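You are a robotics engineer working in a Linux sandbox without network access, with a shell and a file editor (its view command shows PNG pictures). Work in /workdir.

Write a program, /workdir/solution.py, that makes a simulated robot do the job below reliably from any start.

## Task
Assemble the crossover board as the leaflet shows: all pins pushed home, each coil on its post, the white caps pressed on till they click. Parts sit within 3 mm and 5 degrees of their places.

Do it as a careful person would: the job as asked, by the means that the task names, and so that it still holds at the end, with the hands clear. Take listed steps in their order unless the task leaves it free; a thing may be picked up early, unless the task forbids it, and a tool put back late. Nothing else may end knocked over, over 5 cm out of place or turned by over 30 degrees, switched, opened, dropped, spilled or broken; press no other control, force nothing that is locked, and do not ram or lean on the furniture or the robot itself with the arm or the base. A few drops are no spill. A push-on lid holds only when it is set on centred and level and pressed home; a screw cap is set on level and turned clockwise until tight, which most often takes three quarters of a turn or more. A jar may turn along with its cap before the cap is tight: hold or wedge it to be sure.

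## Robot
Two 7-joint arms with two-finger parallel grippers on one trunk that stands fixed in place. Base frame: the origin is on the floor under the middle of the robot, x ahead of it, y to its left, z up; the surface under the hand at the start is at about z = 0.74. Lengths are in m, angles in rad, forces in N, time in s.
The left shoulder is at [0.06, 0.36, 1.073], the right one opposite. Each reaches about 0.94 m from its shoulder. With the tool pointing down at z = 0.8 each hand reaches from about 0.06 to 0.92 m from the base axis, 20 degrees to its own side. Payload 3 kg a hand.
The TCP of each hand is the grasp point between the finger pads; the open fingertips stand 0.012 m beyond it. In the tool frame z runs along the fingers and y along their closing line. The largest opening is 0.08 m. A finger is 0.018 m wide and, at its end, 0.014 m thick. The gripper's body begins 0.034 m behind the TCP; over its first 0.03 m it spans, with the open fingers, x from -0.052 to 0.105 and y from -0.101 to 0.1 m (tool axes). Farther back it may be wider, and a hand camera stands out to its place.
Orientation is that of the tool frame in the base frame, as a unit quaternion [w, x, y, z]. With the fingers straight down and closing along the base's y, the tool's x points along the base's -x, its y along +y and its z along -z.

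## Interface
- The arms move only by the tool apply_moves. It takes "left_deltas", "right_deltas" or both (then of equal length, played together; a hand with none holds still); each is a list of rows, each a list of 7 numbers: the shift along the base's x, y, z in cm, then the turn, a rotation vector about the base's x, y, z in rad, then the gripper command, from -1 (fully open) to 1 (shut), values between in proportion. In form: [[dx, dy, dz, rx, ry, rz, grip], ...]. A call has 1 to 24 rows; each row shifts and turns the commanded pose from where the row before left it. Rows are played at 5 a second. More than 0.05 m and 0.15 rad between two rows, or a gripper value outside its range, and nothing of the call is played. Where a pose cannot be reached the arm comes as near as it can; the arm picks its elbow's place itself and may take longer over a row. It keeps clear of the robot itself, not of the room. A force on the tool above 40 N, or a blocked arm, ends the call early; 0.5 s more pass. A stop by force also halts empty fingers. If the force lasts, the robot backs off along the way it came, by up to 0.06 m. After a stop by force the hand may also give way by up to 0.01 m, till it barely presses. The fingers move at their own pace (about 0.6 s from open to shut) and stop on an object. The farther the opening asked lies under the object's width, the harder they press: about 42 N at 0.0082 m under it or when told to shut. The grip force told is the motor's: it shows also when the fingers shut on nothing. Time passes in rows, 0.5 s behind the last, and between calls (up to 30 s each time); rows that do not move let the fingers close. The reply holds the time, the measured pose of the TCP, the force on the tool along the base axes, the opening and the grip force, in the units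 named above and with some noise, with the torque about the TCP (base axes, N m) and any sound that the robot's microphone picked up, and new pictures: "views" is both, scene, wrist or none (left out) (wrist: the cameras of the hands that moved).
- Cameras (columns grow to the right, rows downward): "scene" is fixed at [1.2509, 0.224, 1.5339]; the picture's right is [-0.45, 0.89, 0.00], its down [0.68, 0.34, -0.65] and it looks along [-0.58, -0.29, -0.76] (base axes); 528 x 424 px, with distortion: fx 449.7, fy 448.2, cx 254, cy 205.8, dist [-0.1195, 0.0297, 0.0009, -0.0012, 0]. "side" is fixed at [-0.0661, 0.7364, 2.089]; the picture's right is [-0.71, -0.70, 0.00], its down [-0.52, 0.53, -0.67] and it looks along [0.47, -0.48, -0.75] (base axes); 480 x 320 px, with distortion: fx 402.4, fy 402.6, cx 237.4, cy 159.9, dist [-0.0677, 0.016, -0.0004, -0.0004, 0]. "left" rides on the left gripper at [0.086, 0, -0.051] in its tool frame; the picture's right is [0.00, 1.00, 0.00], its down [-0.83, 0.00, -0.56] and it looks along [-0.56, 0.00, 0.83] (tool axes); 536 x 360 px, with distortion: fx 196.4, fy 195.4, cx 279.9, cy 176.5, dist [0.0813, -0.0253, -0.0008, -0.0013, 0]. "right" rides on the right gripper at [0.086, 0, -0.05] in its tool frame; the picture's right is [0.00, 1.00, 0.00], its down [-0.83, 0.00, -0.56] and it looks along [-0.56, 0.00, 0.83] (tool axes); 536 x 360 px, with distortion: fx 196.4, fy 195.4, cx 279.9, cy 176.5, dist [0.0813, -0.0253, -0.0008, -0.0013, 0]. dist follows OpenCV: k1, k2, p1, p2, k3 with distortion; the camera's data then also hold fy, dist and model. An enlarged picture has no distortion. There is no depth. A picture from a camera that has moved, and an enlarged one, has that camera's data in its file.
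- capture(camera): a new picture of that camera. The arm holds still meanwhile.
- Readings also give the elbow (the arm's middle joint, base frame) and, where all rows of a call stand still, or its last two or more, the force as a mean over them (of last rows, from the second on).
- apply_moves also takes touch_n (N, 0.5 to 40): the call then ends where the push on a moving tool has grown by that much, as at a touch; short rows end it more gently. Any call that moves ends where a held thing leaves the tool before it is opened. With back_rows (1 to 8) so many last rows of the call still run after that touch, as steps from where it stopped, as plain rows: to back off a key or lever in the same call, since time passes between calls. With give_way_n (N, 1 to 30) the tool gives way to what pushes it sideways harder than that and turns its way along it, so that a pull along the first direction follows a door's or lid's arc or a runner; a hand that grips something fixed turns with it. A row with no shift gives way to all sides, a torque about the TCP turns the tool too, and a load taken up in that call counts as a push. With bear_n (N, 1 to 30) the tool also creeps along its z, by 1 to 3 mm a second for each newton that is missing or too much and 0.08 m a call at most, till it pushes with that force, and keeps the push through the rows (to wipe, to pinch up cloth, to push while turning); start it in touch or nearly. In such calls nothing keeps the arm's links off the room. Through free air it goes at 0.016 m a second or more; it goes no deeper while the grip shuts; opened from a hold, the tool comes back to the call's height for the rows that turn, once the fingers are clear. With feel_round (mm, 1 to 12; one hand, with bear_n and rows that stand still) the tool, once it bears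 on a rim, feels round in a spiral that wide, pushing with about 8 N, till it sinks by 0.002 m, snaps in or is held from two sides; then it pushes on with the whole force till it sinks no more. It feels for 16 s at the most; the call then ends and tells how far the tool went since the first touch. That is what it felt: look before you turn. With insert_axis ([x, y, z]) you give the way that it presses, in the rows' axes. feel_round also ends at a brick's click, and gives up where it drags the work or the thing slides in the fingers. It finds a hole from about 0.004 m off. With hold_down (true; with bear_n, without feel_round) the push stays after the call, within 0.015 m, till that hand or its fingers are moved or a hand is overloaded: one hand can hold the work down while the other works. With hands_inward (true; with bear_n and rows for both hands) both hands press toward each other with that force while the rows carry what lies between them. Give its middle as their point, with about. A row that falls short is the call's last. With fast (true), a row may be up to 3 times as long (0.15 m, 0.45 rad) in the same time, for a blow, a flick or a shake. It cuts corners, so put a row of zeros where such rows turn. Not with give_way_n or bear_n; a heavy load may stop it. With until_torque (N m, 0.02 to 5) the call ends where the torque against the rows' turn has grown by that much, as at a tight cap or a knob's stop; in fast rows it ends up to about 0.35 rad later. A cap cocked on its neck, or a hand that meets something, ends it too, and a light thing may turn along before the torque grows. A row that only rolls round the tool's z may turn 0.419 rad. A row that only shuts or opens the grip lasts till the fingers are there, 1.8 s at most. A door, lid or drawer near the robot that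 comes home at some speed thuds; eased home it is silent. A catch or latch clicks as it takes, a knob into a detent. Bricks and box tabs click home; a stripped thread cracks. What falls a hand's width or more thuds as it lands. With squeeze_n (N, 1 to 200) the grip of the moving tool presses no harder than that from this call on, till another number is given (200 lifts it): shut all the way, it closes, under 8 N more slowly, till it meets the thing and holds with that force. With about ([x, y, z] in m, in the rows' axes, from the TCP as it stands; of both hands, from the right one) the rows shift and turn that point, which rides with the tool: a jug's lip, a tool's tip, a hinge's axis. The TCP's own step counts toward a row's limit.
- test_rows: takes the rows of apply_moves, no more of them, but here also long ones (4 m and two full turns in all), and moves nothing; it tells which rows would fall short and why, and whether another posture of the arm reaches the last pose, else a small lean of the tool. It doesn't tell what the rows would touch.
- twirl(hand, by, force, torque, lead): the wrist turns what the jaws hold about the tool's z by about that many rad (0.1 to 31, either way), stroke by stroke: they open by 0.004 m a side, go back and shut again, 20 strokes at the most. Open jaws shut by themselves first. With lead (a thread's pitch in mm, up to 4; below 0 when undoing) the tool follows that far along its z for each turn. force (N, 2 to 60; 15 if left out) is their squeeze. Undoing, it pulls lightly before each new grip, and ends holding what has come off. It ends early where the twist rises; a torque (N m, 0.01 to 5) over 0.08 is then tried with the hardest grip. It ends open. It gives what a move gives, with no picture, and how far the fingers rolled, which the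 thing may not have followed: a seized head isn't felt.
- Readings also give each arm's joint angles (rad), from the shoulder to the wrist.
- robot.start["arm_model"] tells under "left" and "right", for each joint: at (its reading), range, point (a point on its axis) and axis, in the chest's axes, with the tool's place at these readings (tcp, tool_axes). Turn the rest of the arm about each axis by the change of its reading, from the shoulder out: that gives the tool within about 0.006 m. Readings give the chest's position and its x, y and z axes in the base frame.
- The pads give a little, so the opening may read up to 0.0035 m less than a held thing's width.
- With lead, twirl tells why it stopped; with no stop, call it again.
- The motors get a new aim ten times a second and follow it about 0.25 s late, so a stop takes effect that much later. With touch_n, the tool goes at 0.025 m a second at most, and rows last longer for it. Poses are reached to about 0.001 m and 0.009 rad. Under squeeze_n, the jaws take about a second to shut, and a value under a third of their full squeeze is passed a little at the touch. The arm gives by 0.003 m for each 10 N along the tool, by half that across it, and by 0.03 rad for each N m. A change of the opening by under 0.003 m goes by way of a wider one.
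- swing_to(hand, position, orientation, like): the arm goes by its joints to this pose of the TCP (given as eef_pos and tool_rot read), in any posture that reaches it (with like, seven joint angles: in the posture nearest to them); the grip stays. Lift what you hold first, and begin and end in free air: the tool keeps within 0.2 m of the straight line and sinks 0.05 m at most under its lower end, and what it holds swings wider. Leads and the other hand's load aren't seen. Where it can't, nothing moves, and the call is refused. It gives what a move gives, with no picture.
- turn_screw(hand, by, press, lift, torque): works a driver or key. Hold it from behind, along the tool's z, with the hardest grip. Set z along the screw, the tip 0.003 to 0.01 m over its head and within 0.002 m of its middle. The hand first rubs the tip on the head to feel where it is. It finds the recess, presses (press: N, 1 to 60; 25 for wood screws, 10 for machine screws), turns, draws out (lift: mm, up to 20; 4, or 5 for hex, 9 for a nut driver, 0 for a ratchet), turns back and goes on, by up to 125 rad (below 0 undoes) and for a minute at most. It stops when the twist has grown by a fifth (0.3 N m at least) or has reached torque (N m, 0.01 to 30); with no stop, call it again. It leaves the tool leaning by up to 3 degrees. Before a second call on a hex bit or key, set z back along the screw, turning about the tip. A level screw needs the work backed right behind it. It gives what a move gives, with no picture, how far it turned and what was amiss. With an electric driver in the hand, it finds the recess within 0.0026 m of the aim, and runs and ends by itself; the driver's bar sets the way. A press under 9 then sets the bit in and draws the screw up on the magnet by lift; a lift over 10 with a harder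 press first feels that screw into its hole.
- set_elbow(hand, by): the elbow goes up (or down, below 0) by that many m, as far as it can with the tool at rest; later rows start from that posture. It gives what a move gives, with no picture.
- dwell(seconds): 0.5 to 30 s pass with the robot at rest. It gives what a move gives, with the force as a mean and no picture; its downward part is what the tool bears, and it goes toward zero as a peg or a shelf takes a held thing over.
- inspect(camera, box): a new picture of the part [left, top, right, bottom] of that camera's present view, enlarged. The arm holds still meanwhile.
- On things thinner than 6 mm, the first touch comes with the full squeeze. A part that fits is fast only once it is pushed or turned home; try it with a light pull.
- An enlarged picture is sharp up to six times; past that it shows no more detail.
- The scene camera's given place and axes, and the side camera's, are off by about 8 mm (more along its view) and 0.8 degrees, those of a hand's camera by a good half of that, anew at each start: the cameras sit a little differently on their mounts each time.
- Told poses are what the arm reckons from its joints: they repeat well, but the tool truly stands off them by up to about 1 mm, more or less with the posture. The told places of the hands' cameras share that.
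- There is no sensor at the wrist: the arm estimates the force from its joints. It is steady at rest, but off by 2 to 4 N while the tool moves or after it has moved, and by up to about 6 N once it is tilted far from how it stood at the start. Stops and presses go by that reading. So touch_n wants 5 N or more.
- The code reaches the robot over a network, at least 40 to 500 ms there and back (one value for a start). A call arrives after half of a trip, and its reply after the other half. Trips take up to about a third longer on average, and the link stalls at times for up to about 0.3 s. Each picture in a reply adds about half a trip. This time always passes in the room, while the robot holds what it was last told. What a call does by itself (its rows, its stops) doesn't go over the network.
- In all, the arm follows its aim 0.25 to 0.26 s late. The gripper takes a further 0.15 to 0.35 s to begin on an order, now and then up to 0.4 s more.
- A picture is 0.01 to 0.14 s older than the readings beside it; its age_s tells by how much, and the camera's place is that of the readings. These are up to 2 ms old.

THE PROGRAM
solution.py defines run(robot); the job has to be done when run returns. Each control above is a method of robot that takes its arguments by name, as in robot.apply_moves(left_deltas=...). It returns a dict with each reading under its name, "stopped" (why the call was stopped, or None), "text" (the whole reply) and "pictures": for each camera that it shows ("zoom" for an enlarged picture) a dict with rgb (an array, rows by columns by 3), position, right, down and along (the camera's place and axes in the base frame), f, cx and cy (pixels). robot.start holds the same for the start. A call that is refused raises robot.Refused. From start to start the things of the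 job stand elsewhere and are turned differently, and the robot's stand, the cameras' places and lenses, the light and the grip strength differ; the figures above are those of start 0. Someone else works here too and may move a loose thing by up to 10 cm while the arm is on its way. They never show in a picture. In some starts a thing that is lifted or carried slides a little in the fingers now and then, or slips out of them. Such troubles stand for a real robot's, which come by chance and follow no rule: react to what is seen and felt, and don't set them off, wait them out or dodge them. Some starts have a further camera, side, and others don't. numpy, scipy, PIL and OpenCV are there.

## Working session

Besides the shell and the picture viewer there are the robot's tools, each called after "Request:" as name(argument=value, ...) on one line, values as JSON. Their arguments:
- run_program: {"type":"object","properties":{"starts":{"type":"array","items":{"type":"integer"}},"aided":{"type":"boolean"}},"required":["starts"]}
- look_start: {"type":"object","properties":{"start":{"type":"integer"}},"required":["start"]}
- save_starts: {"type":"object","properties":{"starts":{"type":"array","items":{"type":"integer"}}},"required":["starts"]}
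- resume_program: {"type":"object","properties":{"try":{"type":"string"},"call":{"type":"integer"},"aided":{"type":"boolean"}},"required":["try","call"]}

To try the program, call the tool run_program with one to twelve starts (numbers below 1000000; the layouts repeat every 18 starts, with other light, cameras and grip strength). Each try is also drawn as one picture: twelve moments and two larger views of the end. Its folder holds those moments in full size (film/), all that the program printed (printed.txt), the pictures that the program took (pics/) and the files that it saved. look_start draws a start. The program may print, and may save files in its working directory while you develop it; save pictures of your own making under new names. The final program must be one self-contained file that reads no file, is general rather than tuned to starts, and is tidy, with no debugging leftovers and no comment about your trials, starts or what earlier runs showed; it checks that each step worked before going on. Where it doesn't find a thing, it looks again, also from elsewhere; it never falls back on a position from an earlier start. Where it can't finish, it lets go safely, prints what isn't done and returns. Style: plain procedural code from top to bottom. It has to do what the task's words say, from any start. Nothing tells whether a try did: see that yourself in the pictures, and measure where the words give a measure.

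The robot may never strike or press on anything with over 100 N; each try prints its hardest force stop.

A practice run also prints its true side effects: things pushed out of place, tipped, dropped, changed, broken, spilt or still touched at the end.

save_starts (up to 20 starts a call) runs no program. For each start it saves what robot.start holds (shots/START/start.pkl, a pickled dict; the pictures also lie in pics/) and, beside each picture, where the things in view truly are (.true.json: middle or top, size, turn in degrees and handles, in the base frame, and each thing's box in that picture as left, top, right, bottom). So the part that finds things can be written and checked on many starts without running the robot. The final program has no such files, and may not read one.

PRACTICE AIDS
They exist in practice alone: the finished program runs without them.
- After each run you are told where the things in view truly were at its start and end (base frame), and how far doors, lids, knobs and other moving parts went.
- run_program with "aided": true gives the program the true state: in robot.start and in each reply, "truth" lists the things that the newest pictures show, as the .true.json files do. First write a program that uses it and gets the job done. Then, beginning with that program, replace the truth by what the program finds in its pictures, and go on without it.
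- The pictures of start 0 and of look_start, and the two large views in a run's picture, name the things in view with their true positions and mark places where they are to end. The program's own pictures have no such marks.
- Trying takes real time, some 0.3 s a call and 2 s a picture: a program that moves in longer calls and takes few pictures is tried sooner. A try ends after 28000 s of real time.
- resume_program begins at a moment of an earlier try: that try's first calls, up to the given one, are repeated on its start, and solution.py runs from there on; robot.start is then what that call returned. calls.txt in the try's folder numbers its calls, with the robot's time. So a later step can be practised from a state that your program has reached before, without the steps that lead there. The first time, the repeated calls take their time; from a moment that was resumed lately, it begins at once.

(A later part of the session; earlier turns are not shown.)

```bash
cd /workdir; cat new/c_see.py new/d_board.py
```

```text
# ---------------------------------------------------------------- pictures

def camera_pose(picture):
    """The told pose of the camera, set right by the measured error of its mount."""
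    return picture["told"] @ nudge(state[picture["hand"]]["mount"])


def project(picture, points, camera=None):
    camera = camera_pose(picture) if camera is None else camera
    seen = (np.asarray(points) - camera[:3, 3]) @ camera[:3, :3]
    return seen[..., :2] / np.maximum(seen[..., 2:], 1e-3) * picture["f"] + picture["centre"]


def cast(picture, pixels, z):
    """Where the rays through the pixels meet the height z."""
    camera = camera_pose(picture)
    flat = (np.asarray(pixels, float) - picture["centre"]) / picture["f"]
    rays = np.concatenate([flat, np.ones_like(flat[..., :1])], -1) @ camera[:3, :3].T
    return camera[:3, 3] + rays * (z - camera[2, 3]) / np.minimum(rays[..., 2:], -1e-3)


def pixel_size(picture, point):
    camera = camera_pose(picture)
    return max((point - camera[:3, 3]) @ camera[:3, 2], 0.01) / picture["f"]


def sample(image, pixels):
    flat = np.resize(pixels.astype(np.float32), (pixels.size // 2048 + 1, 1024, 2))
    values = cv2.remap(image, flat, None, cv2.INTER_LINEAR, borderMode=cv2.BORDER_REPLICATE)
    return values.reshape(-1, *image.shape[2:])[:pixels.size // 2].reshape(*pixels.shape[:-1], *image.shape[2:])


def plan_view(picture, image, centre, half, cell):
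    """The image laid flat on the level plane through centre; also the place of each of its cells."""
    hx, hy = np.round(np.broadcast_to(half, 2) / cell)
    x, y = np.meshgrid(np.arange(-hx, hx + 1) * cell, np.arange(-hy, hy + 1) * cell, indexing="ij")
    places = np.asarray(centre) + np.stack([x, y, np.zeros_like(x)], -1)
    return sample(image, project(picture, places)), places


def look(hand, points):
    """An enlarged picture from the hand camera that takes in the points."""
    lens = state[hand]["lens"]
    size = np.array(lens["rgb"].shape[1::-1])
    camera = tool(hand) @ frame(CAMERA_AT, CAMERA_AXES) @ nudge(state[hand]["mount"])
    flat = np.clip(project({"f": 1.0, "centre": 0.0}, points, camera), -1.4, 1.4)
    r2 = (flat ** 2).sum(1, keepdims=True)
    pixels = flat * (1 + lens["dist"][0] * r2 + lens["dist"][1] * r2 ** 2) * lens["f"] + [lens["cx"], lens["cy"]]
    half = size / 2 * np.clip((np.ptp(pixels, axis=0) / size).max(), 1 / 6, 0.98)
    centre = np.clip((pixels.min(0) + pixels.max(0)) / 2, half, size - half)
    box = [int(round(edge)) for edge in (*(centre - half), *(centre + half))]
    zoom = note(state["robot"].inspect(camera=hand, box=box))["pictures"]["zoom"]
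    axes = Rotation.from_matrix(np.array([zoom["right"], zoom["down"], zoom["along"]]).T).as_matrix()
    return {"hand": hand, "rgb": np.asarray(zoom["rgb"], np.float32), "told": frame(zoom["position"], axes),
            "f": zoom["f"], "centre": np.array([zoom["cx"], zoom["cy"]])}


def look_from(hand, axes, distance, target, half, up=0.0):
    """Bring the camera to that distance from the target and take a picture of the box round it."""
    travel(hand, viewpoint(hand, axes, distance, target), within=0.01)
    return look(hand, around(target, half, up))


def balance_colours(picture):
    """Learn the camera's colour cast from the table, the commonest colour in a wide picture."""
    pixels = picture["rgb"].reshape(-1, 3) + 1
    tint = np.log(pixels[:, [0, 2]] / pixels[:, 1:2])
    counts, reds, blues = np.histogram2d(*tint.T, bins=30, range=[(-0.6, 0.0), (0.0, 0.6)])
    i, j = np.unravel_index(cv2.blur(counts, (3, 3)).argmax(), counts.shape)
    table = np.abs(tint - [reds[i] + 0.01, blues[j] + 0.01]).max(1) < 0.05
    state[picture["hand"]]["gain"] = (TABLE_RGB / np.median(pixels[table], axis=0)).astype(np.float32)


def colour_mask(picture, kind):
    """1 where the picture has the colour of this kind of thing."""
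    if "hsv" not in picture:
        smooth = cv2.GaussianBlur(picture["rgb"], (0, 0), 0.8) * state[picture["hand"]]["gain"]
        picture["hsv"] = cv2.split(cv2.cvtColor(smooth, cv2.COLOR_RGB2HSV))
    hue, saturation, value = picture["hsv"]
    (first, last), (palest, richest), darkest = COLOUR[kind]
    return (((hue - first) % 360 <= last - first) & (saturation >= palest) & (saturation <= richest)
            & (value > darkest)).astype(np.uint8)


def tones(picture):
    """The picture as two tints and a weakened brightness, so that shadows count for little."""
    if "tones" not in picture:
        logs = np.log(cv2.GaussianBlur(picture["rgb"], (0, 0), 0.8) + 15)
        picture["tones"] = logs @ np.float32([[0.71, 0.41, 0.15], [0.0, -0.82, 0.15], [-0.71, 0.41, 0.15]])
    return picture["tones"]


# ---------------------------------------------------------------- fitting a part's shape to pictures

# The ways in which a fit may shift and turn a pose, one a row; a whole row costs as much as a pixel's miss.
ANYHOW = np.diag([0.05, 0.05, 0.05, 1.0, 1.0, 1.0])
LEVEL, STANDING, SLIDING = ANYHOW[[0, 1, 2, 5]], ANYHOW[[0, 1, 5]], ANYHOW[[0, 1]]
ALL_WAYS = np.array([[np.cos(a), np.sin(a)] for a in np.linspace(0, 2 * np.pi, 32, endpoint=False)])


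def moved(kind, pose, step):
    """The pose shifted by step[:3] and turned about the part's middle by step[3:], along the base's axes."""
    centre = middle(kind, pose)
    return frame(centre) @ nudge(step) @ frame(-centre) @ pose


def adjust(kind, pose, freedom, misses):
    """The pose nearby that makes misses(pose), in pixels, smallest; and the misses that remain."""
    fit = least_squares(lambda x: np.r_[misses(moved(kind, pose, x @ freedom)), x], np.zeros(len(freedom)),
                        loss="soft_l1", x_scale="jac", max_nfev=20, ftol=1e-4)
    return moved(kind, pose, fit.x @ freedom), fit.fun[:-len(freedom)]


def blobs(picture, kind):
    """The patches of the kind's colour that lie wholly in the picture, each as its convex outline."""
    pixel = pixel_size(picture, cast(picture, np.array(picture["rgb"].shape[1::-1]) / 2, TABLE))
    mask, tidying = colour_mask(picture, kind), [(cv2.MORPH_CLOSE, 0.003), (cv2.MORPH_OPEN, 0.0012)]
    for operation, radius in tidying[::-1] if COLOUR[kind] == WHITE else tidying:
        mask = cv2.morphologyEx(mask, operation, disc(max(radius / pixel, 1)))
    found = [cv2.convexHull(c)[:, 0] for c in cv2.findContours(mask, cv2.RETR_EXTERNAL, cv2.CHAIN_APPROX_SIMPLE)[0]]
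    limit = np.array(mask.shape[::-1]) - 1
    return [blob for blob in found if cv2.contourArea(blob) > 30 and blob.min() > 0 and (blob < limit).all()]


def blob_middle(blob):
    return (blob.min(0) + blob.max(0)) / 2


def fit_blobs(kind, pose, views, freedom):
    """Fit the part's silhouette to a blob in each (picture, blob); returns the pose and the mean miss in m."""
    body = corners(kind)
    seen = [(picture, camera_pose(picture), (blob @ ALL_WAYS.T).max(0) + 0.5) for picture, blob in views]
    pose, misses = adjust(kind, pose, freedom, lambda trial: np.concatenate(
        [(project(picture, apply(trial, body), camera) @ ALL_WAYS.T).max(0) - extent for picture, camera, extent in seen]))
    return pose, np.abs(misses).mean() * pixel_size(views[0][0], pose[:3, 3])


def rim(picture, kind, pose, count=90):
    """Points of the part along its silhouette, with their pixels and outward normals."""
    body = corners(kind)
    flat = project(picture, apply(pose, body))
    order = cv2.convexHull(flat.astype(np.float32), returnPoints=False)[:, 0]
    order = np.r_[order, order[0]]
    sides = np.diff(flat[order], axis=0)
    ends = np.r_[0, np.cumsum(np.linalg.norm(sides, axis=1))]
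    at = (np.arange(count) + 0.5) / count * ends[-1]
    points = np.c_[tuple(np.interp(at, ends, body[order, k]) for k in range(3))]
    along = sides[np.searchsorted(ends, at) - 1]
    return points, project(picture, apply(pose, points)), along[:, ::-1] * [1, -1] / np.linalg.norm(along, axis=1, keepdims=True)


def edge_strength(picture, kind, pixels, normals, reach):
    """How much each place within reach pixels along the normals looks like the edge of such a part."""
    line = pixels[..., None, :] + np.arange(-reach - 3, reach + 4)[:, None] * normals[:, None]
    shade, own = sample(tones(picture), line), sample(colour_mask(picture, kind).astype(np.float32), line)
    step = np.linalg.norm(shade[..., 4:-2, :] - shade[..., 2:-4, :], axis=-1)
    return step / (step + 0.15) * (0.25 + 0.75 * own[..., :-6]) * (1 - 0.6 * own[..., 6:])


def best_shift(kind, pose, pictures, spacing, *spans):
    """The pose, shifted so that its silhouette lies best on edges; each span is a way and how far along it to try."""
    shifts = np.zeros((1, 3))
    for way, first, last in spans:
        shifts = (shifts[:, None] + np.outer(np.linspace(first, last, int((last - first) / spacing) + 2), way)).reshape(-1, 3)
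    scores = 0
    for picture in pictures:
        points, _, normals = rim(picture, kind, pose, 60)
        reach = max(int(0.4 * spacing / pixel_size(picture, pose[:3, 3])), 1)
        pixels = project(picture, apply(pose, points) + shifts[:, None])
        scores += edge_strength(picture, kind, pixels, normals, reach).max(2).mean(1)
    return frame(shifts[scores.argmax()]) @ pose


def fit_standing(kind, pose, picture, radius):
    """Fit a part that has kept its height and tilt and is within radius of the pose."""
    pose = best_shift(kind, pose, [picture], radius / 8, *[(way, -radius, radius) for way in np.eye(3)[:2]])
    return fit_edges(kind, pose, [picture], SLIDING if is_round(kind) and tilt(pose) < 0.1 else STANDING)


def fit_edges(kind, pose, pictures, freedom, reach=0.002):
    """Draw the part's silhouette onto the edges in the pictures; returns the pose and the share of it on edges."""
    start = pose
    for shrink in (1, 0.5, 0.25):
        marks = []
        for picture in pictures:
            span = max(int(reach * shrink / pixel_size(picture, pose[:3, 3])), 3)
            points, pixels, normals = rim(picture, kind, pose)
            offsets = np.arange(-span, span + 1)
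            strength = edge_strength(picture, kind, pixels, normals, span)
            peak = offsets[(strength * np.exp(-0.3 * (offsets / span) ** 2)).argmax(1)]
            weights = strength ** 3 * (np.abs(offsets - peak[:, None]) <= 1) + 1e-9
            targets = (pixels * normals).sum(1) + weights @ offsets / weights.sum(1)
            good = strength.max(1) > 0.12
            marks.append((picture, camera_pose(picture), points[good], normals[good], targets[good]))
        pose, misses = adjust(kind, start, freedom, lambda trial: np.concatenate(
            [(project(picture, apply(trial, points), camera) * normals).sum(1) - targets
             for picture, camera, points, normals, targets in marks]))
    slack = max(1.2, 0.0005 / pixel_size(pictures[0], pose[:3, 3]))
    return pose, (np.abs(misses) < slack).sum() / (len(pixels) * len(pictures))


# ---------------------------------------------------------------- the board and the cameras' mounts

def hole_scores(picture, centre, half, cell):
    """How much each place near centre looks like a dark hole in a light pad, on the green or in glare."""
    n = int(round(0.0040 / cell))
    r = np.hypot(*np.meshgrid(np.arange(-n, n + 1), np.arange(-n, n + 1))) * cell
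    blur = max(0.0003, 0.8 * pixel_size(picture, centre)) / cell
    flat, places = plan_view(picture, picture["rgb"][..., 0], centre, np.asarray(half) + n * cell, cell)
    scores = []
    for ground in (-0.6, 0.6):
        pad = cv2.GaussianBlur(np.select([r < 0.0018, r < 0.0034], [-1.0, 1.0], ground).astype(np.float32), (0, 0), blur)
        clear = cv2.matchTemplate(flat, pad, cv2.TM_CCOEFF) > 3 * np.abs(pad - pad.mean()).sum()
        scores.append(cv2.matchTemplate(flat, pad, cv2.TM_CCOEFF_NORMED) * clear)
    return np.maximum(*scores), places[n:-n, n:-n]


def find_hole(picture, near, radius):
    """The pixel of the hole within radius of near, or None."""
    cell = 0.0002
    scores, places = hole_scores(picture, near, radius, cell)
    i, j = np.unravel_index(scores.argmax(), scores.shape)
    if scores[i, j] < 0.55 or not (0 < i < scores.shape[0] - 1 and 0 < j < scores.shape[1] - 1):
        return None
    peak = [(a - c) / (2 * (a + c - 2 * b) - 1e-9) for a, b, c in (scores[i - 1:i + 2, j], scores[i, j - 1:j + 2])]
    return project(picture, places[i, j] + cell * np.array([*peak, 0.0]))


def match_holes(picture, centre, half):
    """Find the board's pattern among the holes near centre; returns which holes are seen and their pixels."""
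    scores, places = hole_scores(picture, centre, half, 0.0006)
    peaks = (scores == cv2.dilate(scores, np.ones((9, 9)))) & (scores > 0.5)
    spots = places[peaks][np.argsort(-scores[peaks])[:60]]
    seen, pattern = spots @ [1, 1j, 0], HOLES @ [1, 1j, 0]
    best = np.zeros(len(HOLES), bool), None
    for a, b in [(0, 5), (1, 4), (7, 11), (6, 10), (0, 8), (3, 14), (2, 11)]:
        stretch = (seen[None] - seen[:, None]) / (pattern[b] - pattern[a])
        for i, j in np.argwhere((np.abs(np.abs(stretch) - 1) < 0.08) & (np.abs(np.angle(stretch)) < 0.8)):
            gaps = np.abs(seen[i] + stretch[i, j] * (pattern - pattern[a])[:, None] - seen)
            if (gaps.min(1) < 0.0025).sum() > best[0].sum():
                best = gaps.min(1) < 0.0025, gaps.argmin(1)
    return (HOLES[best[0]], project(picture, spots[best[1][best[0]]])) if best[0].sum() >= 10 else None



def find_board(hand):
    """The board's rough pose."""
    for x, y, yaw in [(0.73, 0.0, 0.0), (0.70, 0.0, -0.6), (0.62, 0.12, 0.0), (0.62, -0.12, 0.0), (0.78, 0.1, -0.3)]:
        centre = np.array([x, y * SIDE[hand], TABLE + BOARD_RISE])
        picture = look_from(hand, hand_axes(yaw * SIDE[hand]), 0.27, centre, (0.10, 0.17))
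        match = match_holes(picture, centre, (0.15, 0.22))
        if match:
            holes, seen = match[0], cast(picture, match[1], centre[2])
            axes = turn("z", np.angle(np.vdot((holes - holes.mean(0)) @ [1, 1j, 0], seen @ [1, 1j, 0])))
            return frame(seen.mean(0) - axes @ holes.mean(0), axes)
    raise Failed("the board was not found")


def solve_mount(hand, board, views):
    """Solve for the camera's mount and the board's pose from views of (picture, holes, pixels)."""
    def misses(x):
        pose = frame(x[6:9], turn("z", x[9]))
        return np.concatenate([(project(picture, apply(pose, holes), picture["told"] @ nudge(x)) - pixels).ravel()
                               for picture, holes, pixels in views])
    guess = np.r_[state[hand]["mount"], board[:3, 3], heading(board)]
    fit = least_squares(misses, guess, loss="soft_l1", f_scale=0.5, x_scale=0.001)
    state[hand]["mount"] = fit.x[:6]
    debug("mount", hand, [len(v[1]) for v in views], np.round(fit.x * 1000, 2), np.median(np.abs(fit.fun)).round(2))
    return frame(fit.x[6:9], turn("z", fit.x[9])), np.median(np.abs(fit.fun))


def calibrate(hand, board):
    """Look at the holes from several sides, to learn how the camera sits and where this arm finds the board."""
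    centre, views = apply(board, HOLES.mean(0)), []
    for yaw, lean, roll in [(-30, -12, 0), (0, 15, 15), (0, 0, -20), (45, -12, 0), (90, -12, 0), (90, 12, -10),
                            (60, -20, 10), (20, -20, 0), (-45, 0, 10), (0, -5, 0)]:
        axes = hand_axes(*np.radians([-yaw * SIDE[hand], lean, -roll * SIDE[hand]]))
        picture = look_from(hand, board[:3, :3] @ axes, 0.20, centre, (0.04, 0.125))
        match = match_holes(picture, centre, (0.09, 0.15))
        views += [(picture, *match)] if match else []
        if len(views) == 6:
            break
    if len(views) < 4:
        raise Failed(f"the {hand} camera did not see enough of the board's holes")
    board, miss = solve_mount(hand, board, views)
    for k, (picture, holes, pixels) in enumerate(views):
        finer = [find_hole(picture, hole, 0.002) for hole in apply(board, holes)]
        views[k] = picture, holes, np.array([old if new is None else new for old, new in zip(pixels, finer)])
    state[hand]["board"], miss = solve_mount(hand, board, views)
    if miss > 1.0:
        raise Failed(f"the {hand} camera's views of the board do not agree")
```

```bash
cd /workdir; cat new/e_find.py new/f_plan.py
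```

```text
# ---------------------------------------------------------------- finding the loose parts

def needed(kind):
    return sum(STEPS[step][0] == kind for step in STEPS if step not in state["done"])


def on_block(point):
    return "block" in state and within(state["block"], np.array(SIZE["kitting block"][:2]) / 2, point)


def block_top(hand):
    return table(hand) + SIZE["kitting block"][2]


def in_groove(point):
    across = apply(np.linalg.inv(state["block"]), point)[1] if on_block(point) else np.inf
    return np.abs(across - np.array(GROOVES)).min() < 0.004


def stood(position, yaw):
    """An upright pose with that yaw or its opposite, whichever is nearer to the way the board's slots run."""
    return frame(position, turn("z", yaw % np.pi))


def spot_block(picture):
    hand, kind = picture["hand"], "kitting block"
    for blob in sorted(blobs(picture, kind), key=cv2.contourArea)[-1:]:
        place = cast(picture, blob_middle(blob), table(hand))
        fits = [fit_blobs(kind, stood(place, yaw), [(picture, blob)], STANDING) for yaw in (0.0, 0.8, 1.6, 2.4)]
        pose, miss = min(fits, key=lambda fit: fit[1])
        debug("block", np.round(pose[:2, 3], 4), np.degrees(heading(pose)).round(1), round(miss * 1000, 1))
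        if miss < 0.004:
            pose, _ = fit_edges(kind, pose, [picture], STANDING, 0.004)
            state["block"] = stood(pose[:3, 3], heading(pose))


def spot_leaflet(picture, centre, half):
    """Note where the leaflet's foot is and how far it reaches to this hand's side."""
    hand = picture["hand"]
    white, places = plan_view(picture, colour_mask(picture, "cap"), centre, half, CELL)
    white[places[..., 0] < state[hand]["board"][0, 3] + HOLDER[0] + 0.005] = 0
    for operation, radius in ((cv2.MORPH_OPEN, 0.002), (cv2.MORPH_CLOSE, 0.008), (cv2.MORPH_OPEN, 0.014)):
        white = cv2.morphologyEx(white, operation, disc(radius / CELL))
    if white.any():
        x, y, _ = places[white > 0].T
        state[hand]["leaflet"] = x.min(), SIDE[hand] * (SIDE[hand] * y[x < x.min() + 0.03]).max()
        debug("leaflet", hand, np.round(state[hand]["leaflet"], 3))


def could_be(picture, kind, blob):
    """Whether the blob is about as large as the part could look."""
    size = np.array(cv2.minAreaRect(blob)[1]) * pixel_size(picture, cast(picture, blob_middle(blob), TABLE + 0.02))
    return size.min() > 0.4 * min(SIZE[kind]) and 0.45 * max(SIZE[kind]) < size.max() < max(SIZE[kind]) + 0.07


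def covered(picture, blob, things):
    """Whether the blob's middle lies on one of the things, each a kind and a pose."""
    outlines = (cv2.convexHull(project(picture, apply(pose, corners(kind))).astype(np.float32)) for kind, pose in things)
    return any(cv2.pointPolygonTest(outline, tuple(blob_middle(blob)), True) > -2 for outline in outlines)


def sight(picture, kind, blob):
    """Take the blob for an upright part; returns the thing, with how sure that is."""
    hand, height = picture["hand"], SIZE[kind][2]
    ground = block_top(hand) if on_block(cast(picture, blob_middle(blob), block_top(hand) + height / 2)) else table(hand)
    place = cast(picture, blob_middle(blob), ground + 0.6 * height) - 0.6 * height * UP
    guess = stood(place, heading(state["block"]) if "block" in state else np.pi / 2)
    fits = [fit_standing(kind, guess, picture, 0.01), fit_standing(kind + " top", raised(guess, height - SLICE), picture, 0.01)]
    pose, share = max(fits, key=lambda fit: fit[1])
    pose = at_height(pose, ground)
    steady = in_groove(pose[:3, 3]) if kind in PITCH else not within(state[hand]["board"], HOLDER, place)
    sure = share if steady and share > 0.65 else 0.0
    return {"kind": kind, "pose": pose if sure else guess, "sure": sure, "blob": blob, "share": share}


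def take_stock(picture, centre, half):
    """Renew what is known of the loose things round centre; returns those that are in the picture."""
    hand, board = picture["hand"], state[picture["hand"]]["board"]
    foot, end = state[hand].get("leaflet", (np.inf, 0.0))
    known, things, sights = fixed_things(hand), [], []
    for kind in filter(needed, SIZE):
        sights += [sight(picture, kind, blob) for blob in blobs(picture, kind)
                   if could_be(picture, kind, blob) and not covered(picture, blob, known)]
    state["loose"] = [thing for thing in state["loose"] if not within(frame(centre), half, thing["pose"][:3, 3])]
    for thing in sorted(sights, key=lambda thing: (-thing["sure"], -thing["share"])):
        kind, place = thing["kind"], thing["pose"][:3, 3]
        found = sum(other["kind"] == kind and other["sure"] > 0 for other in state["loose"] + things)
        on_rim = within(board, np.add(HOLDER, 0.005), place) and not within(board, np.add(BOARD, -0.003), place)
        clutter = (place[0] > foot and SIDE[hand] * (end - place[1]) > -0.03) or (on_rim and COLOUR[kind] == WHITE)
        missing = found < needed(kind) and all("gain" in state[side] for side in SIDE)
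        if (thing["sure"] or missing) and within(frame(centre), half, place) and not clutter \
                and not covered(picture, thing["blob"], known):
            things.append(thing)
            known += [(kind, thing["pose"])] if thing["sure"] else []
    state["loose"] += things
    debug_things(picture, things)
    return things


def survey(hand):
    """Look down on this hand's side of the table."""
    centre, half = np.array([0.73, 0.23 if hand == "left" else -0.27, table(hand)]), (0.24, 0.19)
    make_way(hand)
    state[hand]["opening"] = 0.004
    picture = look_from(hand, hand_axes(-SIDE[hand] * np.pi / 2, -0.42), 0.33, centre, half)
    if "gain" not in state[hand]:
        balance_colours(picture)
        spot_leaflet(picture, centre, half)
    spot_block(picture)
    return take_stock(picture, centre, half)


def scout(hand, place):
    """Look down on the table round the place."""
    centre = np.array([place[0], place[1], table(hand)])
    make_way(hand)
    state[hand]["opening"] = 0.004
    picture = look_from(hand, hand_axes(bearing(hand, centre), -0.3), 0.27, centre, 0.13)
    if "block" not in state:
        spot_block(picture)
    return take_stock(picture, centre, 0.13)


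def mark_contrast(picture, kind, pose):
    """How plainly the picture shows the part's underside (its pins, or a cap's hollow) where the pose has it."""
    view = camera_pose(picture)[:3, 3] - pose[:3, 3]
    facing = -view @ pose[:3, 2] / np.linalg.norm(view)
    if facing < (0.25 if kind == "cap" else -0.3):
        return None
    if kind == "cap":
        marks, aside = apply(pose, [[0.0, 0.0, 0.0]]), 0.0075
    else:
        marks, aside = apply(pose, np.vstack([pins(kind) * [1, 1, share] for share in (0.55, 0.7, 0.85)])), 0.0022
    across = np.cross(view, pose[:3, 2])
    across *= aside / np.linalg.norm(across)
    shade = sample(tones(picture), project(picture, marks[:, None] + np.outer([-1, 0, 1], across)))
    return np.linalg.norm(shade[:, [0, 2]] - shade[:, 1:2], axis=2).min(1).mean()


def right_way_round(kind, pose, pictures):
    """Of the poses with the same silhouette, the one that has the part's underside where it is seen."""
    flipped = pose @ frame(SIZE[kind][2] * UP, turn("x", np.pi))
    ends = sorted([pose, flipped], key=tilt)
    if kind in COILS:
        return ends[0]
    rolls = np.radians(np.arange(0, 180, 4)) if is_round(kind) and kind in PITCH else [0.0]
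    trials = [end @ frame(np.zeros(3), turn("z", roll)) for end in ends for roll in rolls]
    seen = [[c for c in (mark_contrast(picture, kind, trial) for picture in pictures) if c is not None] for trial in trials]
    scores = [np.mean(contrasts) if contrasts else 0.14 for contrasts in seen]
    debug("ends", kind, np.round([max(scores[:len(rolls)]), max(scores[len(rolls):])], 3), np.round([tilt(e) for e in ends], 2))
    return trials[int(np.argmax(scores))]


def fit_anyhow(kind, centre, pictures, views):
    """Fit the part on each of its faces and at a slant, from its blobs on; returns the best pose and its share."""
    fits = []
    for tip in [np.eye(3), turn("x", np.pi / 2), turn("y", np.pi / 2)][:2 if is_round(kind) else 3]:
        guesses = [frame(centre, turn("z", yaw) @ tip) @ frame(-SIZE[kind][2] / 2 * UP) for yaw in (0.0, 0.8, 1.6, 2.4)]
        for freedom, bonus in ((LEVEL, 0.08), (ANYHOW, 0.0)):
            pose, _ = min((fit_blobs(kind, guess, views, freedom) for guess in guesses), key=lambda fit: fit[1])
            pose = best_shift(kind, pose, pictures, 0.0012, *[(way, -0.005, 0.005) for way in np.eye(3)])
            fits.append((*fit_edges(kind, pose, pictures, freedom), bonus))
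    return max(fits, key=lambda fit: fit[1] + fit[2])[:2]


def examine(hand, thing):
    """Look at the thing closely from three sides to learn how it lies; returns whether it is that kind of part."""
    kind, centre = thing["kind"], middle(thing["kind"], thing["pose"])
    pictures, views = [], []
    for swing in (0.3, -0.9, 1.5):
        axes = hand_axes(bearing(hand, centre) - SIDE[hand] * swing, 0.1)
        picture = look_from(hand, axes, 0.14, centre - 0.02 * UP, max(SIZE[kind]) / 2 + 0.02, 0.04)
        pictures.append(picture)
        near = [blob for blob in blobs(picture, kind)
                if could_be(picture, kind, blob) and not covered(picture, blob, fixed_things(hand))]
        if near:
            views.append((picture, min(near, key=lambda blob: apart(blob_middle(blob), project(picture, centre)))))
    if len(views) < 2:
        return False
    pose, share = fit_anyhow(kind, centre, pictures, views)
    pose = right_way_round(kind, pose, pictures)
    if tilt(pose) < 0.1:
        yaw = heading(state["block"]) if is_round(kind) and on_block(centre) else heading(pose)
        pose = stood(middle(kind, pose) - SIZE[kind][2] / 2 * UP, yaw)
    ground = heights(hand, 0.0, thing)[tuple(cells(middle(kind, pose)))]
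    if abs(ground - lowest(kind, pose)) < 0.0025:
        pose = raised(pose, ground - lowest(kind, pose))
    debug_examined(pictures, kind, pose, share)
    if share > 0.55:
        thing.update(pose=pose, sure=share)
    return share > 0.55


def find(kind, last_seen):
    """A loose part of this kind: near where it was last seen, else on its own side, else anywhere in reach."""
    own = "right" if kind in PITCH else "left"
    searches = [(own, None), (own, (0.72, 0.0)), (OTHER[own], None), (own, (0.58, 0.0)), (OTHER[own], (0.72, 0.0))]
    searches += [(hand, (x, y * SIDE[hand])) for hand in (own, OTHER[own]) for x in (0.62, 0.84) for y in (0.2, 0.42)]
    if last_seen is not None:
        searches.insert(0, (own if last_seen[1] * SIDE[own] > -0.06 else OTHER[own], last_seen))
    for hand, place in searches:
        things = [thing for thing in (survey(hand) if place is None else scout(hand, place)) if thing["kind"] == kind]
        origin = SHOULDER[hand] if last_seen is None else last_seen
        for thing in sorted(things, key=lambda thing: (last_seen is None and not thing["sure"],
                                                       apart(thing["pose"][:3, 3], origin))):
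            if (thing["sure"] and last_seen is None) or examine(hand, thing):
                return thing
            state["loose"] = [other for other in state["loose"] if other is not thing or thing["sure"]]
    raise Failed(f"no {kind} was found")


# ---------------------------------------------------------------- choosing a grip and a goal

LEANS = np.radians(np.arange(-54, 46, 3))
PAD = np.array([[x, 0.0, z] for x in np.arange(-8, 9, 2) for z in np.arange(-5, 12, 2)]) / 1000
PICK_PLAY, RELEASE_PLAY = 0.010, 0.008        # by how much the fingers stand wider than the part
HANDY = np.array([0.59, -0.03])               # in front of the board, where both hands reach with ease


def grips(kind, pose, lengthwise):
    """The tool poses that grip the part across its width or its length, with a cost for each."""
    length, width, height = SIZE[kind]
    if is_round(kind):
        angles = np.arctan2(-pose[2, 0], pose[2, 1]) + np.radians(np.arange(0, 360, 15))
    else:
        angles = np.radians([0, 180] if lengthwise else [90, 270])
    centre = middle(kind, pose)
    sideways = [0.0] if is_round(kind) and tilt(pose) < 0.1 else np.arange(-5, 6) * 0.003
    lean, along, up = (axis.ravel() for axis in np.meshgrid(LEANS, sideways, [0.0, 0.003, 0.006, 0.010]))
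    tips = lowest(kind, pose) - centre[2] + 0.0025 + 0.012 * np.cos(lean) + 0.009 * np.abs(np.sin(lean))
    local = np.tile(np.eye(4), (len(lean), 1, 1))
    local[:, :3, :3], local[:, 0, 3], local[:, 2, 3] = turn("y", -lean[:, None]) @ DOWN, along, tips + up
    poses, costs = [np.zeros((0, 4, 4))], [np.zeros(0)]
    for angle in angles:
        x, y, z = pose[:3, :3] @ [np.cos(angle), np.sin(angle), 0]
        if abs(z) < 0.3:
            poses.append(frame(centre, turn("z", np.arctan2(-x, y)) @ turn("x", np.arcsin(z))) @ local)
            costs.append(1.5 * np.abs(lean) + 40 * np.abs(along) + 80 * up + 5 * abs(z))
    poses, costs = np.concatenate(poses), np.concatenate(costs)
    inside = np.linalg.inv(pose @ frame(height / 2 * UP)) @ poses
    pads = np.abs(PAD @ inside[:, :3, :3].transpose(0, 2, 1) + inside[:, None, :3, 3])
    face = [0.003, 0.003, height / 2] if is_round(kind) else [length / 2, width / 2, height / 2]
    hold = (pads <= face).all(2).sum(1)
    deepest = ((apply(pose, corners(kind)) - poses[:, None, :3, 3]) * poses[:, None, :3, 2]).sum(2).min(1)
    good = (hold >= 7) & (deepest > -0.031)
    return poses[good], costs[good] + 15 / hold[good]


def span(kind, grip):
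    """The part's width between the fingers; grip is the tool's pose in the part's frame."""
    return SIZE[kind][0 if abs(grip[0, 1]) > 0.7 else 1]


def feasible(hand, poses):
    twists = twist(hand, poses)
    return reaches(hand, poses) & (twists > -1.8) & (twists < 3.3) & (np.abs(poses[..., 2, 1]) < 0.3)


def spun(pose, angles):
    """The pose turned about the vertical through its origin by each of the angles."""
    return np.array([frame(pose[:3, 3], turn("z", angle) @ pose[:3, :3]) for angle in angles])


def seat_goals(hand, thing, step):
    """Each goal is a choice of poses for the part, and by how much it may still be tipped when let go."""
    return [(spun(seat(hand, step), [0.0] if thing["kind"] in PITCH else np.radians(np.arange(0, 360, 15))), 0.0)]


def free_spots(hand, thing, spots, level):
    """The best few of the spots where the part has room on that level."""
    at = cells(spots)
    ground = heights(hand, max(SIZE[thing["kind"]]) / 2 + 0.008, thing)
    free = spots[(ground[at[:, 0], at[:, 1]] < level + 0.002) & (apart(spots.T, thing["pose"][:3, 3]) > 0.02)]
    return [np.r_[spot[:2], level] for spot in sorted(free, key=lambda spot: apart(spot, HANDY))[:14]]


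def table_spots(hand, thing):
    spots = np.array([[x, y, 0.0] for x in np.arange(0.57, 0.80, 0.03) for y in np.arange(-0.43, 0.43, 0.05)])
    return free_spots(hand, thing, spots, table(hand))


def standing_goals(hand, thing, step):
    """Places where the part can stand: the block's grooves for one with pins, else the table."""
    if thing["kind"] not in PITCH:
        return [(spun(frame(spot), np.radians(np.arange(0, 360, 15))), 0.35) for spot in table_spots(hand, thing)]
    if "block" not in state:
        return []
    spots = apply(state["block"], [[x, y, 0.0] for x in (-0.04, 0.0, 0.04) for y in GROOVES])
    return [(spun(frame(spot, state["block"][:3, :3]), [0.0] if tilt(thing["pose"]) < 0.1 else [0.0, np.pi]), 0.2)
            for spot in free_spots(hand, thing, spots, block_top(hand))]


def lying_goals(hand, thing, step):
    """Places where the part can lie with its top toward the robot, which lets a leaning hand stand it up."""
    kind, pose = thing["kind"], thing["pose"]
    level = np.arctan2(-pose[2, 0], pose[2, 1]) if is_round(kind) else 0.0
    goals = []
    for spot in table_spots(hand, thing) if tilt(pose) > 0.5 else []:
        axes = [turn("z", bearing(hand, spot) - SIDE[hand] * swing) @ turn("y", -np.pi / 2) @ turn("z", roll - level)
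                for swing in (-0.5, -0.25) for roll in (np.pi / 2, -np.pi / 2)]
        goals.append((np.array([frame(spot + SIZE[kind][1] / 2 * UP, a) @ frame(-SIZE[kind][2] / 2 * UP) for a in axes]), 0.5))
    return goals


def choose(hand, thing, goals, lengthwise):
    """The cheapest grip that takes the thing to the first goal it can, as a list of (cost, hand, grip, goal)."""
    kind, part = thing["kind"], thing["pose"]
    width, ground = SIZE[kind][0 if lengthwise else 1], heights(hand, 0.002, thing)
    picks, costs = grips(kind, part, lengthwise)
    good = feasible(hand, picks)
    good[good] = headroom(ground, picks[good], hand_points(width + PICK_PLAY)) > 0.0015
    picks, costs = picks[good], costs[good]
    cramped = headroom(heights(hand, 0.007, thing), picks, hand_points(width + PICK_PLAY)) < 0
    costs = costs + 0.2 * cramped + 0.08 * (twist(hand, picks) - 0.6) ** 2
    holds, tests = np.linalg.inv(picks) @ part, 0
    for poses, slack in goals if len(picks) else []:
        tips = np.array([0.0] if slack == 0 or tilt(part) < 0.1 else [0.0, slack / 2, slack, -slack / 2, -slack])
        tipped = np.repeat(holds[:, None], len(tips), 1)
        tipped[..., :3, :3] = turn("y", tips[:, None]) @ tipped[..., :3, :3]
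        ends = (poses @ np.linalg.inv(tipped)[:, :, None]).reshape(-1, 4, 4)
        which, tip, _ = np.unravel_index(np.arange(len(ends)), (len(picks), len(tips), len(poses)))
        lean = np.arccos(np.clip(-ends[:, 2, 2], -1, 1))
        total = costs[which] + 1.5 * lean + 2 * np.abs(tips[tip]) + 0.08 * (twist(hand, ends) - 0.6) ** 2
        order = np.flatnonzero(feasible(hand, ends) & (lean < (0.96 if slack else 0.5)))
        order = order[np.argsort(total[order])][:3000]
        order = order[headroom(ground, ends[order], hand_points(width + RELEASE_PLAY)) > 0.0015]
        while len(order) and tests < 12:
            pick, end, hold = picks[which[order[0]]], ends[order[0]], holds[which[order[0]]]
            if can_follow(hand, route(hand, tool(hand), pick) + [pick] + route(hand, pick, end) + [end]):
                goal = raised(end @ hold, lowest(kind, poses[0]) - lowest(kind, end @ hold))
                return [(total[order[0]], hand, np.linalg.inv(hold), goal)]
            unlike = [np.abs(trial[:, :3, :3] - tried[:3, :3]).max((1, 2)) > 0.08
                      for trial, tried in ((picks[which[order]], pick), (ends[order], end))]
            order, tests = order[unlike[0] | unlike[1]], tests + 1
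            if tests % 3 == 0:
                break
    return []


def plan(step, thing):
    """How to bring the thing home, or else nearer to that; returns the hand, the grip, the goal and if it is home."""
    nearer = "right" if thing["pose"][1, 3] < 0 else "left"
    for goals in (seat_goals, standing_goals, lying_goals):
        choices = []
        for hand in (nearer, OTHER[nearer]):
            for lengthwise in (False,) if is_round(thing["kind"]) else (False, True):
                if all(cost > 2.0 for cost, *_ in choices):
                    choices += choose(hand, thing, goals(hand, thing, step), lengthwise)
        if choices:
            _, hand, grip, goal = min(choices, key=lambda choice: choice[0])
            debug_plan(hand, thing, grip, goal, choices)
            return hand, grip, goal, goals is seat_goals
    raise Failed(f"there is no way to grip the {thing['kind']} where it is")
```

```bash
cd /workdir; cat new/g_work.py new/z_dbg.py build.sh; cat sm.py vw.py off2.py
```

```text
# ---------------------------------------------------------------- picking and placing

def holding(hand):
    return state[hand]["opening"] == 0 and state[hand]["gap"] > 0.005


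def surroundings(kind, pose, margin, below=0.0):
    """Points round the part, for a picture that is to show it with a margin."""
    return (apply(pose, corners(kind))[:, None] + around([0, 0, -margin - below], margin, 2 * margin + below)).reshape(-1, 3)


def take_load(hand, kind, pose):
    """Note that the hand holds the part, which is at this pose now and may slide down yet."""
    body, inverse = apply(pose, np.vstack([corners(kind), pins(kind)])), np.linalg.inv(tool(hand))
    state[hand].update(hold=inverse @ pose, load=apply(inverse, np.vstack([body, body - 0.6 * SIZE[kind][2] * UP])))


def check_hold(hand, kind, picture):
    """Measure how far the part has slid in the fingers."""
    pose, closing = tool(hand) @ state[hand]["hold"], tool(hand)[:3, 1]
    pose = best_shift(kind, pose, [picture], 0.0007, (closing, -0.0014, 0.0014), (UP, -SIZE[kind][2], 0.008))
    pose, share = fit_edges(kind, pose, [picture], np.array([[*(0.002 * closing), 0, 0, 0], ANYHOW[2]]), 0.0015)
    debug_hold(hand, kind, picture, pose, share)
    if share > 0.4:
        take_load(hand, kind, pose)


def let_go(hand, width):
    set_fingers(hand, width + RELEASE_PLAY)
    state[hand]["load"] = np.zeros((0, 3))
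    rise(hand)


def pick(hand, thing, grip):
    """Grip the thing and lift it; returns whether the hand has it."""
    arm, kind = state[hand], thing["kind"]
    width = span(kind, grip)
    make_way(hand)
    arm["opening"] = min(width + PICK_PLAY, OPEN)
    if not travel(hand, raised(thing["pose"] @ grip, 0.045), within=0.003):
        return False
    pose, share = fit_standing(kind, thing["pose"], look(hand, surroundings(kind, thing["pose"], 0.01)), 0.006)
    debug_near(hand, kind, thing["pose"], pose, share)
    if share < 0.55:
        return False
    thing["pose"] = pose
    if not arrive(hand, raised(pose @ grip, 0.04), pose @ grip, step=0.005, touch_n=8):
        rise(hand)
        return False
    set_fingers(hand, 0.0)
    if abs(arm["gap"] - width + 0.001) > 0.004:
        let_go(hand, max(arm["gap"], width))
        return False
    hold = np.linalg.inv(grip)
    hold[[0, 2], 3] = apply(np.linalg.inv(tool(hand)), pose[:3, 3])[[0, 2]]
    take_load(hand, kind, tool(hand) @ hold)
    state["loose"] = [other for other in state["loose"] if other is not thing]
    rise(hand)
    return holding(hand)


def on_holes(picture, kind, goal):
    """The goal, shifted to where the picture shows the part's holes."""
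    holes = apply(goal, pins(kind) * [1, 1, 0])
    pixels = [find_hole(picture, hole, 0.0025) for hole in holes]
    offsets = [cast(picture, pixel, hole[2]) - hole for pixel, hole in zip(pixels, holes) if pixel is not None]
    debug("holes", np.round(np.array(offsets) * 1000, 2).tolist())
    return frame(np.mean(offsets, axis=0)) @ goal if offsets else goal


def lower(hand, target, depth):
    """Let the part down by touch, feeling for the way in if it stops depth short; returns how far it is short."""
    above = at_height(target, max(tool(hand)[2, 3], target[2, 3] + depth + 0.003))
    if arrive(hand, above, raised(target, depth + 0.003), step=0.005, touch_n=8):
        move(hand, raised(target, -0.004), step=0.003, rest=0, touch_n=6)
    short = tool(hand)[2, 3] - target[2, 3]
    debug("touch", round(short * 1000, 1), state["snapped"])
    if depth and holding(hand) and not state["snapped"] and abs(short - depth) < 0.003:
        play(hand, [np.zeros(6)] * 3, bear_n=12, feel_round=4, insert_axis=[0, 0, -1])
        debug("felt", np.round((tool(hand) - target)[:3, 3] * 1000, 1), state["snapped"])
    return tool(hand)[2, 3] - target[2, 3]


def press(hand, by, force):
    """Push down till the force is reached, and take the load off again."""
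    aim = tool(hand)[2, 3] - by
    if shift(hand, -by * UP, 0.002, touch_n=force):
        shift(hand, (tool(hand)[2, 3] - aim) * UP, 0.01)


def deliver(hand, kind, goal, home):
    """Bring the held part to the goal, and press it in if that is its home; returns whether it got there."""
    arm = state[hand]
    upright = tilt(goal) < 0.3
    depth = PIN if kind in PITCH and upright else 0.0 if not home else 0.008 if kind == "cap" else SIZE["post"][2]
    blind = is_round(kind) and kind in PITCH and upright
    for swing in (0.0, 0.1, -0.1, 0.2, -0.2) if blind else (0.0, 0.0, 0.0):
        aim = spun(goal, [swing])[0]
        move(hand, *route(hand, tool(hand), aim @ np.linalg.inv(arm["hold"])))
        if not holding(hand):
            return False
        shown = surroundings(kind, tool(hand) @ arm["hold"], 0.004, 0.6 * SIZE[kind][2])
        holes = home and kind in PITCH
        picture = look(hand, np.vstack([shown, around(goal[:3, 3], 0.026)]) if holes else shown)
        check_hold(hand, kind, picture)
        if holes:
            aim = spun(on_holes(picture, kind, goal), [swing])[0]
        short = lower(hand, aim @ np.linalg.inv(arm["hold"]), depth)
        if home and holding(hand) and not state["snapped"] and short < depth - 0.003:
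            if kind not in COILS or short > 0.001:
                press(hand, short + 0.009, 10 if kind in COILS else 20)
            if kind in COILS:
                check_hold(hand, kind, look(hand, surroundings(kind, goal, 0.008)))
                short = (tool(hand) @ arm["hold"] - goal)[2, 3]
            debug("pressed", round(short * 1000, 1), state["snapped"])
        if state["snapped"] if home and kind not in COILS else holding(hand) and short < 0.003:
            return True
        rise(hand)
    return False


def put_down(hand, width):
    """Set whatever the hand holds on what is under it, and let go."""
    if holding(hand):
        move(hand, at_height(tool(hand), table(hand) + 0.012), step=0.005, rest=0, touch_n=6)
    let_go(hand, width)


def is_home(step, thing):
    """Whether the thing is a coil that sits on its post."""
    off = np.abs((thing["pose"] - seat("left", step))[:3, 3]).max()
    return thing["kind"] in COILS and tilt(thing["pose"]) < 0.1 and off < 0.004


def do_step(step):
    """Move a part of the step's kind, as often as it takes, till it is home."""
    kind, last_seen = STEPS[step][0], None
    for _ in range(14):
        thing = find(kind, last_seen)
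        if is_home(step, thing):
            state["loose"] = [other for other in state["loose"] if other is not thing]
            return
        hand, grip, goal, home = plan(step, thing)
        last_seen, state["snapped"] = thing["pose"][:3, 3], False
        if not pick(hand, thing, grip):
            if state[hand]["opening"] == 0:
                let_go(hand, span(kind, grip))
            continue
        arrived = deliver(hand, kind, goal, home)
        if arrived or not holding(hand) or deliver(hand, kind, thing["pose"], False):
            last_seen = tool(hand)[:3, 3]
            let_go(hand, span(kind, grip))
        else:
            put_down(hand, span(kind, grip))
        if arrived and home:
            return
    raise Failed(f"the {kind} would not go home")


def run(robot):
    state.clear()
    state.update(robot=robot, left={}, right={}, done=[], loose=[], snapped=False)
    note(robot.start)
    for hand in SIDE:
        lens = robot.start["pictures"].get(hand) or robot.capture(camera=hand)["pictures"][hand]
        state[hand].update(aim=tool(hand)[:3, :3], opening=OPEN, mount=np.zeros(6), load=np.zeros((0, 3)), lens=lens)
    try:
        make_way("left")
        calibrate("left", find_board("left"))
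        survey("left")
        make_way("right")
        calibrate("right", state["left"]["board"])
        for step in STEPS:
            debug("STEP", step)
            do_step(step)
            state["done"].append(step)
    except (Failed, robot.Refused) as trouble:
        print(f"Stopped: {trouble}. Not done: {', '.join(step for step in STEPS if step not in state['done'])}.")
    for hand in SIDE:
        if state[hand]["opening"] == 0:
            put_down(hand, state[hand]["gap"])
        park(hand)


# ---- debugging hooks (not part of the final file)
import pickle as _pickle, time as _time, sys as _sys, traceback as _tb
_T0 = _time.time(); _LOG = []; _LINES = []; _N = [0]; _LAST = {}
np.set_printoptions(suppress=True, linewidth=200)
def debug(*a):
    _LINES.append(f"[{_N[0]}] " + " ".join(str(x) for x in a))
class _Spy:
    def __init__(s, robot): s._r = robot; s.start = robot.start; s.Refused = robot.Refused
    def __getattr__(s, name):
        def call(**kw):
            reply = getattr(s._r, name)(**kw); _N[0] += 1; _LAST["reply"] = reply
            if name == "apply_moves":
                hand = "left" if "left_deltas" in kw else "right"
                extra = [l for l in reply["text"].split("\n") if not l.startswith(("left_", "right_", "chest", "time", "truth"))]
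                opts = {k: v for k, v in kw.items() if "deltas" not in k}
                _LINES.append(f"   . {_N[0]} t={reply['time']} w={_time.time()-_T0:.0f} {hand[0]} n={len(kw[hand+'_deltas'])} {opts or ''} {reply[hand+'_eef_pos']} F={reply[hand+'_contact_force']} gap={reply[hand+'_finger_gap']} {' | '.join(extra)[:260]}")
                if reply["stopped"] and "touch_n" not in kw and "bear_n" not in kw: debug("STOP", reply["stopped"][:120])
                _LAST["time"] = reply["time"]
            if name == "test_rows" and "every row" not in reply["text"]: debug("test_rows", reply["text"][:200])
            return reply
        return call
_look = look
def look(hand, points):
    picture = _look(hand, points)
    f = _sys._getframe(1); tag = f.f_code.co_name
    if tag == "look_from": tag = f.f_back.f_code.co_name
    p = dict(picture); p["rgb"] = cv2.imencode(".png", picture["rgb"].astype(np.uint8))[1]
    t = _LAST["reply"].get("truth"); t = (t["things"] if isinstance(t, dict) else t) or []
    keep = {k: v for k, v in state.items() if k in ("done", "block", "loose")}
    keep.update({h: {k: v for k, v in state[h].items() if k != "lens"} for h in SIDE})
    p.update(tag=tag, truth=t, call=_N[0], state=_pickle.dumps(keep), tool=tool(hand), gap=state[hand]["gap"], mount=state[hand]["mount"].copy(), board=state[hand].get("board"))
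    _LOG.append(p); picture["truth"] = t; picture["i"] = len(_LOG) - 1; _LAST["picture"] = picture
    _LINES.append(f"   . {_N[0]} w={_time.time()-_T0:.0f} picture {len(_LOG)-1} {tag}")
    return picture
def _err(picture, kind, pose):
    c = apply(pose, [0, 0, (SIZE[kind][2] - (PIN if kind in PITCH else 0)) / 2])
    ts = [t for t in picture.get("truth") or [] if t["name"].replace("coil cap", "cap") == kind]
    if not ts: return ""
    t = min(ts, key=lambda t: np.linalg.norm(t["centre"] - c))
    return f"err={np.round((c - t['centre']) * 1000, 1)} true yaw {t['yaw']} tilt {t['tilt']}"
def debug_things(picture, things):
    debug("seen", f"p{picture.get('i')}", "; ".join(f"{t['kind'][:6]} {t['pose'][0,3]:.3f} {t['pose'][1,3]:.3f} q{t['share']:.2f}{'' if t['sure'] else '?'}" for t in things))
def debug_examined(pictures, kind, pose, share):
    debug("examined", f"p{pictures[0].get('i')}", kind, np.round(middle(kind, pose), 4), "z", np.round(pose[:3, 2], 2), "x", np.round(pose[:3, 0], 2), f"q{share:.2f}", _err(pictures[-1], kind, pose))
def _yl(hand, p): return f"{np.round(p[:3, 3], 3)} tw{twist(hand, p):.2f} lean{np.degrees(np.arctan2(-p[2, 0], -p[2, 2])):.0f} roll{np.degrees(np.arcsin(p[2, 1])):.0f}"
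def debug_plan(hand, thing, grip, goal, choices):
    debug("plan", hand, thing["kind"], _yl(hand, thing["pose"] @ grip), "->", _yl(hand, goal @ grip), f"tilt{np.degrees(tilt(goal)):.0f}", [round(float(c[0]), 1) for c in choices])
def debug_near(hand, kind, old, pose, share):
    debug("near", f"p{len(_LOG)-1}", np.round((pose - old)[:3, 3] * 1000, 1), f"{np.degrees(stride(old, pose)[5]):.1f}deg q{share:.2f}", _err(_LAST["picture"], kind, pose))
def debug_hold(hand, kind, picture, pose, share):
    old = tool(hand) @ state[hand]["hold"]; s = stride(old, pose); Y = tool(hand)[:3, 1]
    debug("hold", f"p{picture.get('i')}", np.round(np.array([s[:3] @ np.cross(Y, UP), s[:3] @ Y, s[2]]) * 1000, 1), f"{np.degrees(s[3:] @ Y):.1f}deg q{share:.2f} gap{state[hand]['gap']}", _err(picture, kind, pose))
_run = run
def run(robot):
    try:
        _run(_Spy(robot))
    except Exception:
        debug("CRASH", _tb.format_exc()); print(_tb.format_exc()[-600:])
    finally:
        debug("END", _LAST.get("time"), len(state["done"]))
        _pickle.dump(_LOG, open("log.pkl", "wb")); open("trace.txt", "w").write("\n".join(_LINES) + "\n")
#!/bin/bash
# build.sh [dbg|final] [extra test file]
cd /workdir
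F="new/a_head.py new/b_move.py new/c_see.py new/d_board.py new/e_find.py new/f_plan.py new/g_work.py"
if [ "$1" = final ]; then cat $F | grep -v '^ *debug[a-z_]*(' > solution.py; else cat $F new/z_dbg.py $2 > solution.py; fi
python3 -c "import ast;ast.parse(open('solution.py').read())" && wc -l solution.py
# sm.py RUN : one-line summaries of unusual events per start
import sys,glob,re
for d in sorted(glob.glob(f'runs/{int(sys.argv[1]):03d}_start*'),key=lambda d:int(d.split('start')[1])):
    ev=[];step='';plans=0
    for l in open(d+'/trace.txt'):
        if l.startswith('   .'): continue
        n,_,l=l.strip().partition(' '); 
        if l.startswith('STEP'): step=l[5:].replace('cap on the ','cap-').replace(' coil',''); plans=0
        elif l.startswith('plan'):
            plans+=1
            if plans>1: ev.append(f'{step}:plan{plans}')
        elif l.startswith('STOP'): ev.append(f'{step}:'+('LOST' if 'left the tool' in l else l[:70]))
        elif l.startswith('felt'): ev.append(f'{step}:'+re.sub(r' +',' ',l).replace('False','').replace('True','+'))
        elif l.startswith('hold'):
            v=[float(x) for x in l.split('[')[1].split(']')[0].split()]; q=float(re.search(r'q([\d.]+)',l).group(1))
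            if abs(v[2])>2 or q<0.45: ev.append(f'{step}:slid{v[2]:.0f}(q{q})')
        elif l.startswith('near'):
            q=float(re.search(r'q([\d.]+)',l).group(1))
            if q<0.7: ev.append(f'{step}:near q{q} '+l.split()[1])
        elif l.startswith('examined'): ev.append(f'{step}:exam '+l.split()[1]+' '+re.search(r' q([\d.]+)',l).group(1)+' z'+l.split(' z [')[1].split(']')[0].split()[2])
        elif l.startswith('test_rows'): ev.append('TR')
        elif l.startswith('CRASH'): ev.append('CRASH')
        elif l.startswith('END'): end=l
    s=' '.join(ev); print(d.split('start')[1],end,s[:int(sys.argv[2]) if len(sys.argv)>2 else 420])
# vw.py cols w run:idx,idx run:idx ...
import sys,lg,glob
ims=[];lab=[]
for a in sys.argv[3:]:
    r,ix=a.split(':'); L=lg.load(glob.glob('runs/'+r.replace('s','_start'))[0])
    for i in ix.split(','):
        b=[int(x) for x in i.split('-')]
        for p in L[b[0]:b[-1]+1]: ims.append(p['rgb']); lab.append(f"{r} {p['i']} {p['tag']}")
lg.sheet(ims,lab,int(sys.argv[1]),int(sys.argv[2]))
import lg, numpy as np, cv2, pickle, json, time, glob
import subprocess
F="new/a_head.py new/b_move.py new/c_see.py new/d_board.py new/e_find.py new/f_plan.py new/g_work.py new/z_dbg.py".split()
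ns={}
exec(compile("".join(open(f).read() for f in F),'solution.py','exec'),ns)
globals().update({k:v for k,v in ns.items() if not k.startswith('__')})
def flush():
    for l in ns['_LINES']: print(l)
    ns['_LINES'].clear()
def restore(p):
    st=pickle.loads(p['state']); state.clear(); state.update(st)
def fresh():
    state.clear(); state.update(done=[],loose=[],snapped=False)
    for h in SIDE: state[h]=dict(board=frame([0.745,-0.005,0.7535]),pose=frame([0.48,0.38*SIDE[h],0.98],DOWN),load=np.zeros((0,3)),opening=0.08,mount=np.zeros(6))
def draw(p,kind,pose,im=None,col=(255,0,255)):
    im=p['rgb'].copy() if im is None else im
    for x in rim(p,kind,pose)[1]: cv2.circle(im,(int(round(x[0])),int(round(x[1]))),1,col,-1)
    for x in project(p,apply(pose,pins(kind))): cv2.circle(im,(int(round(x[0])),int(round(x[1]))),3,(0,255,255),1)
    return im
def layout(n):
    fresh(); seen={}
    for f in glob.glob(f'shots/{n}/pics/*.true.json'):
        d=json.load(open(f))
        for t in (d if isinstance(d,list) else d['things']): seen[(t['name'],tuple(t['centre']))]=t
    for t in seen.values():
        k=t['name'].replace('coil cap','cap')
        if k in SIZE:
            pose=stood([*t['centre'][:2],t['foot_top_z'][1]-round(SIZE[k][2],3)],np.radians(t['yaw']))
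            if k=='kitting block': state['block']=pose
            else: state['loose'].append(dict(kind=k,pose=pose,sure=1.0))
```

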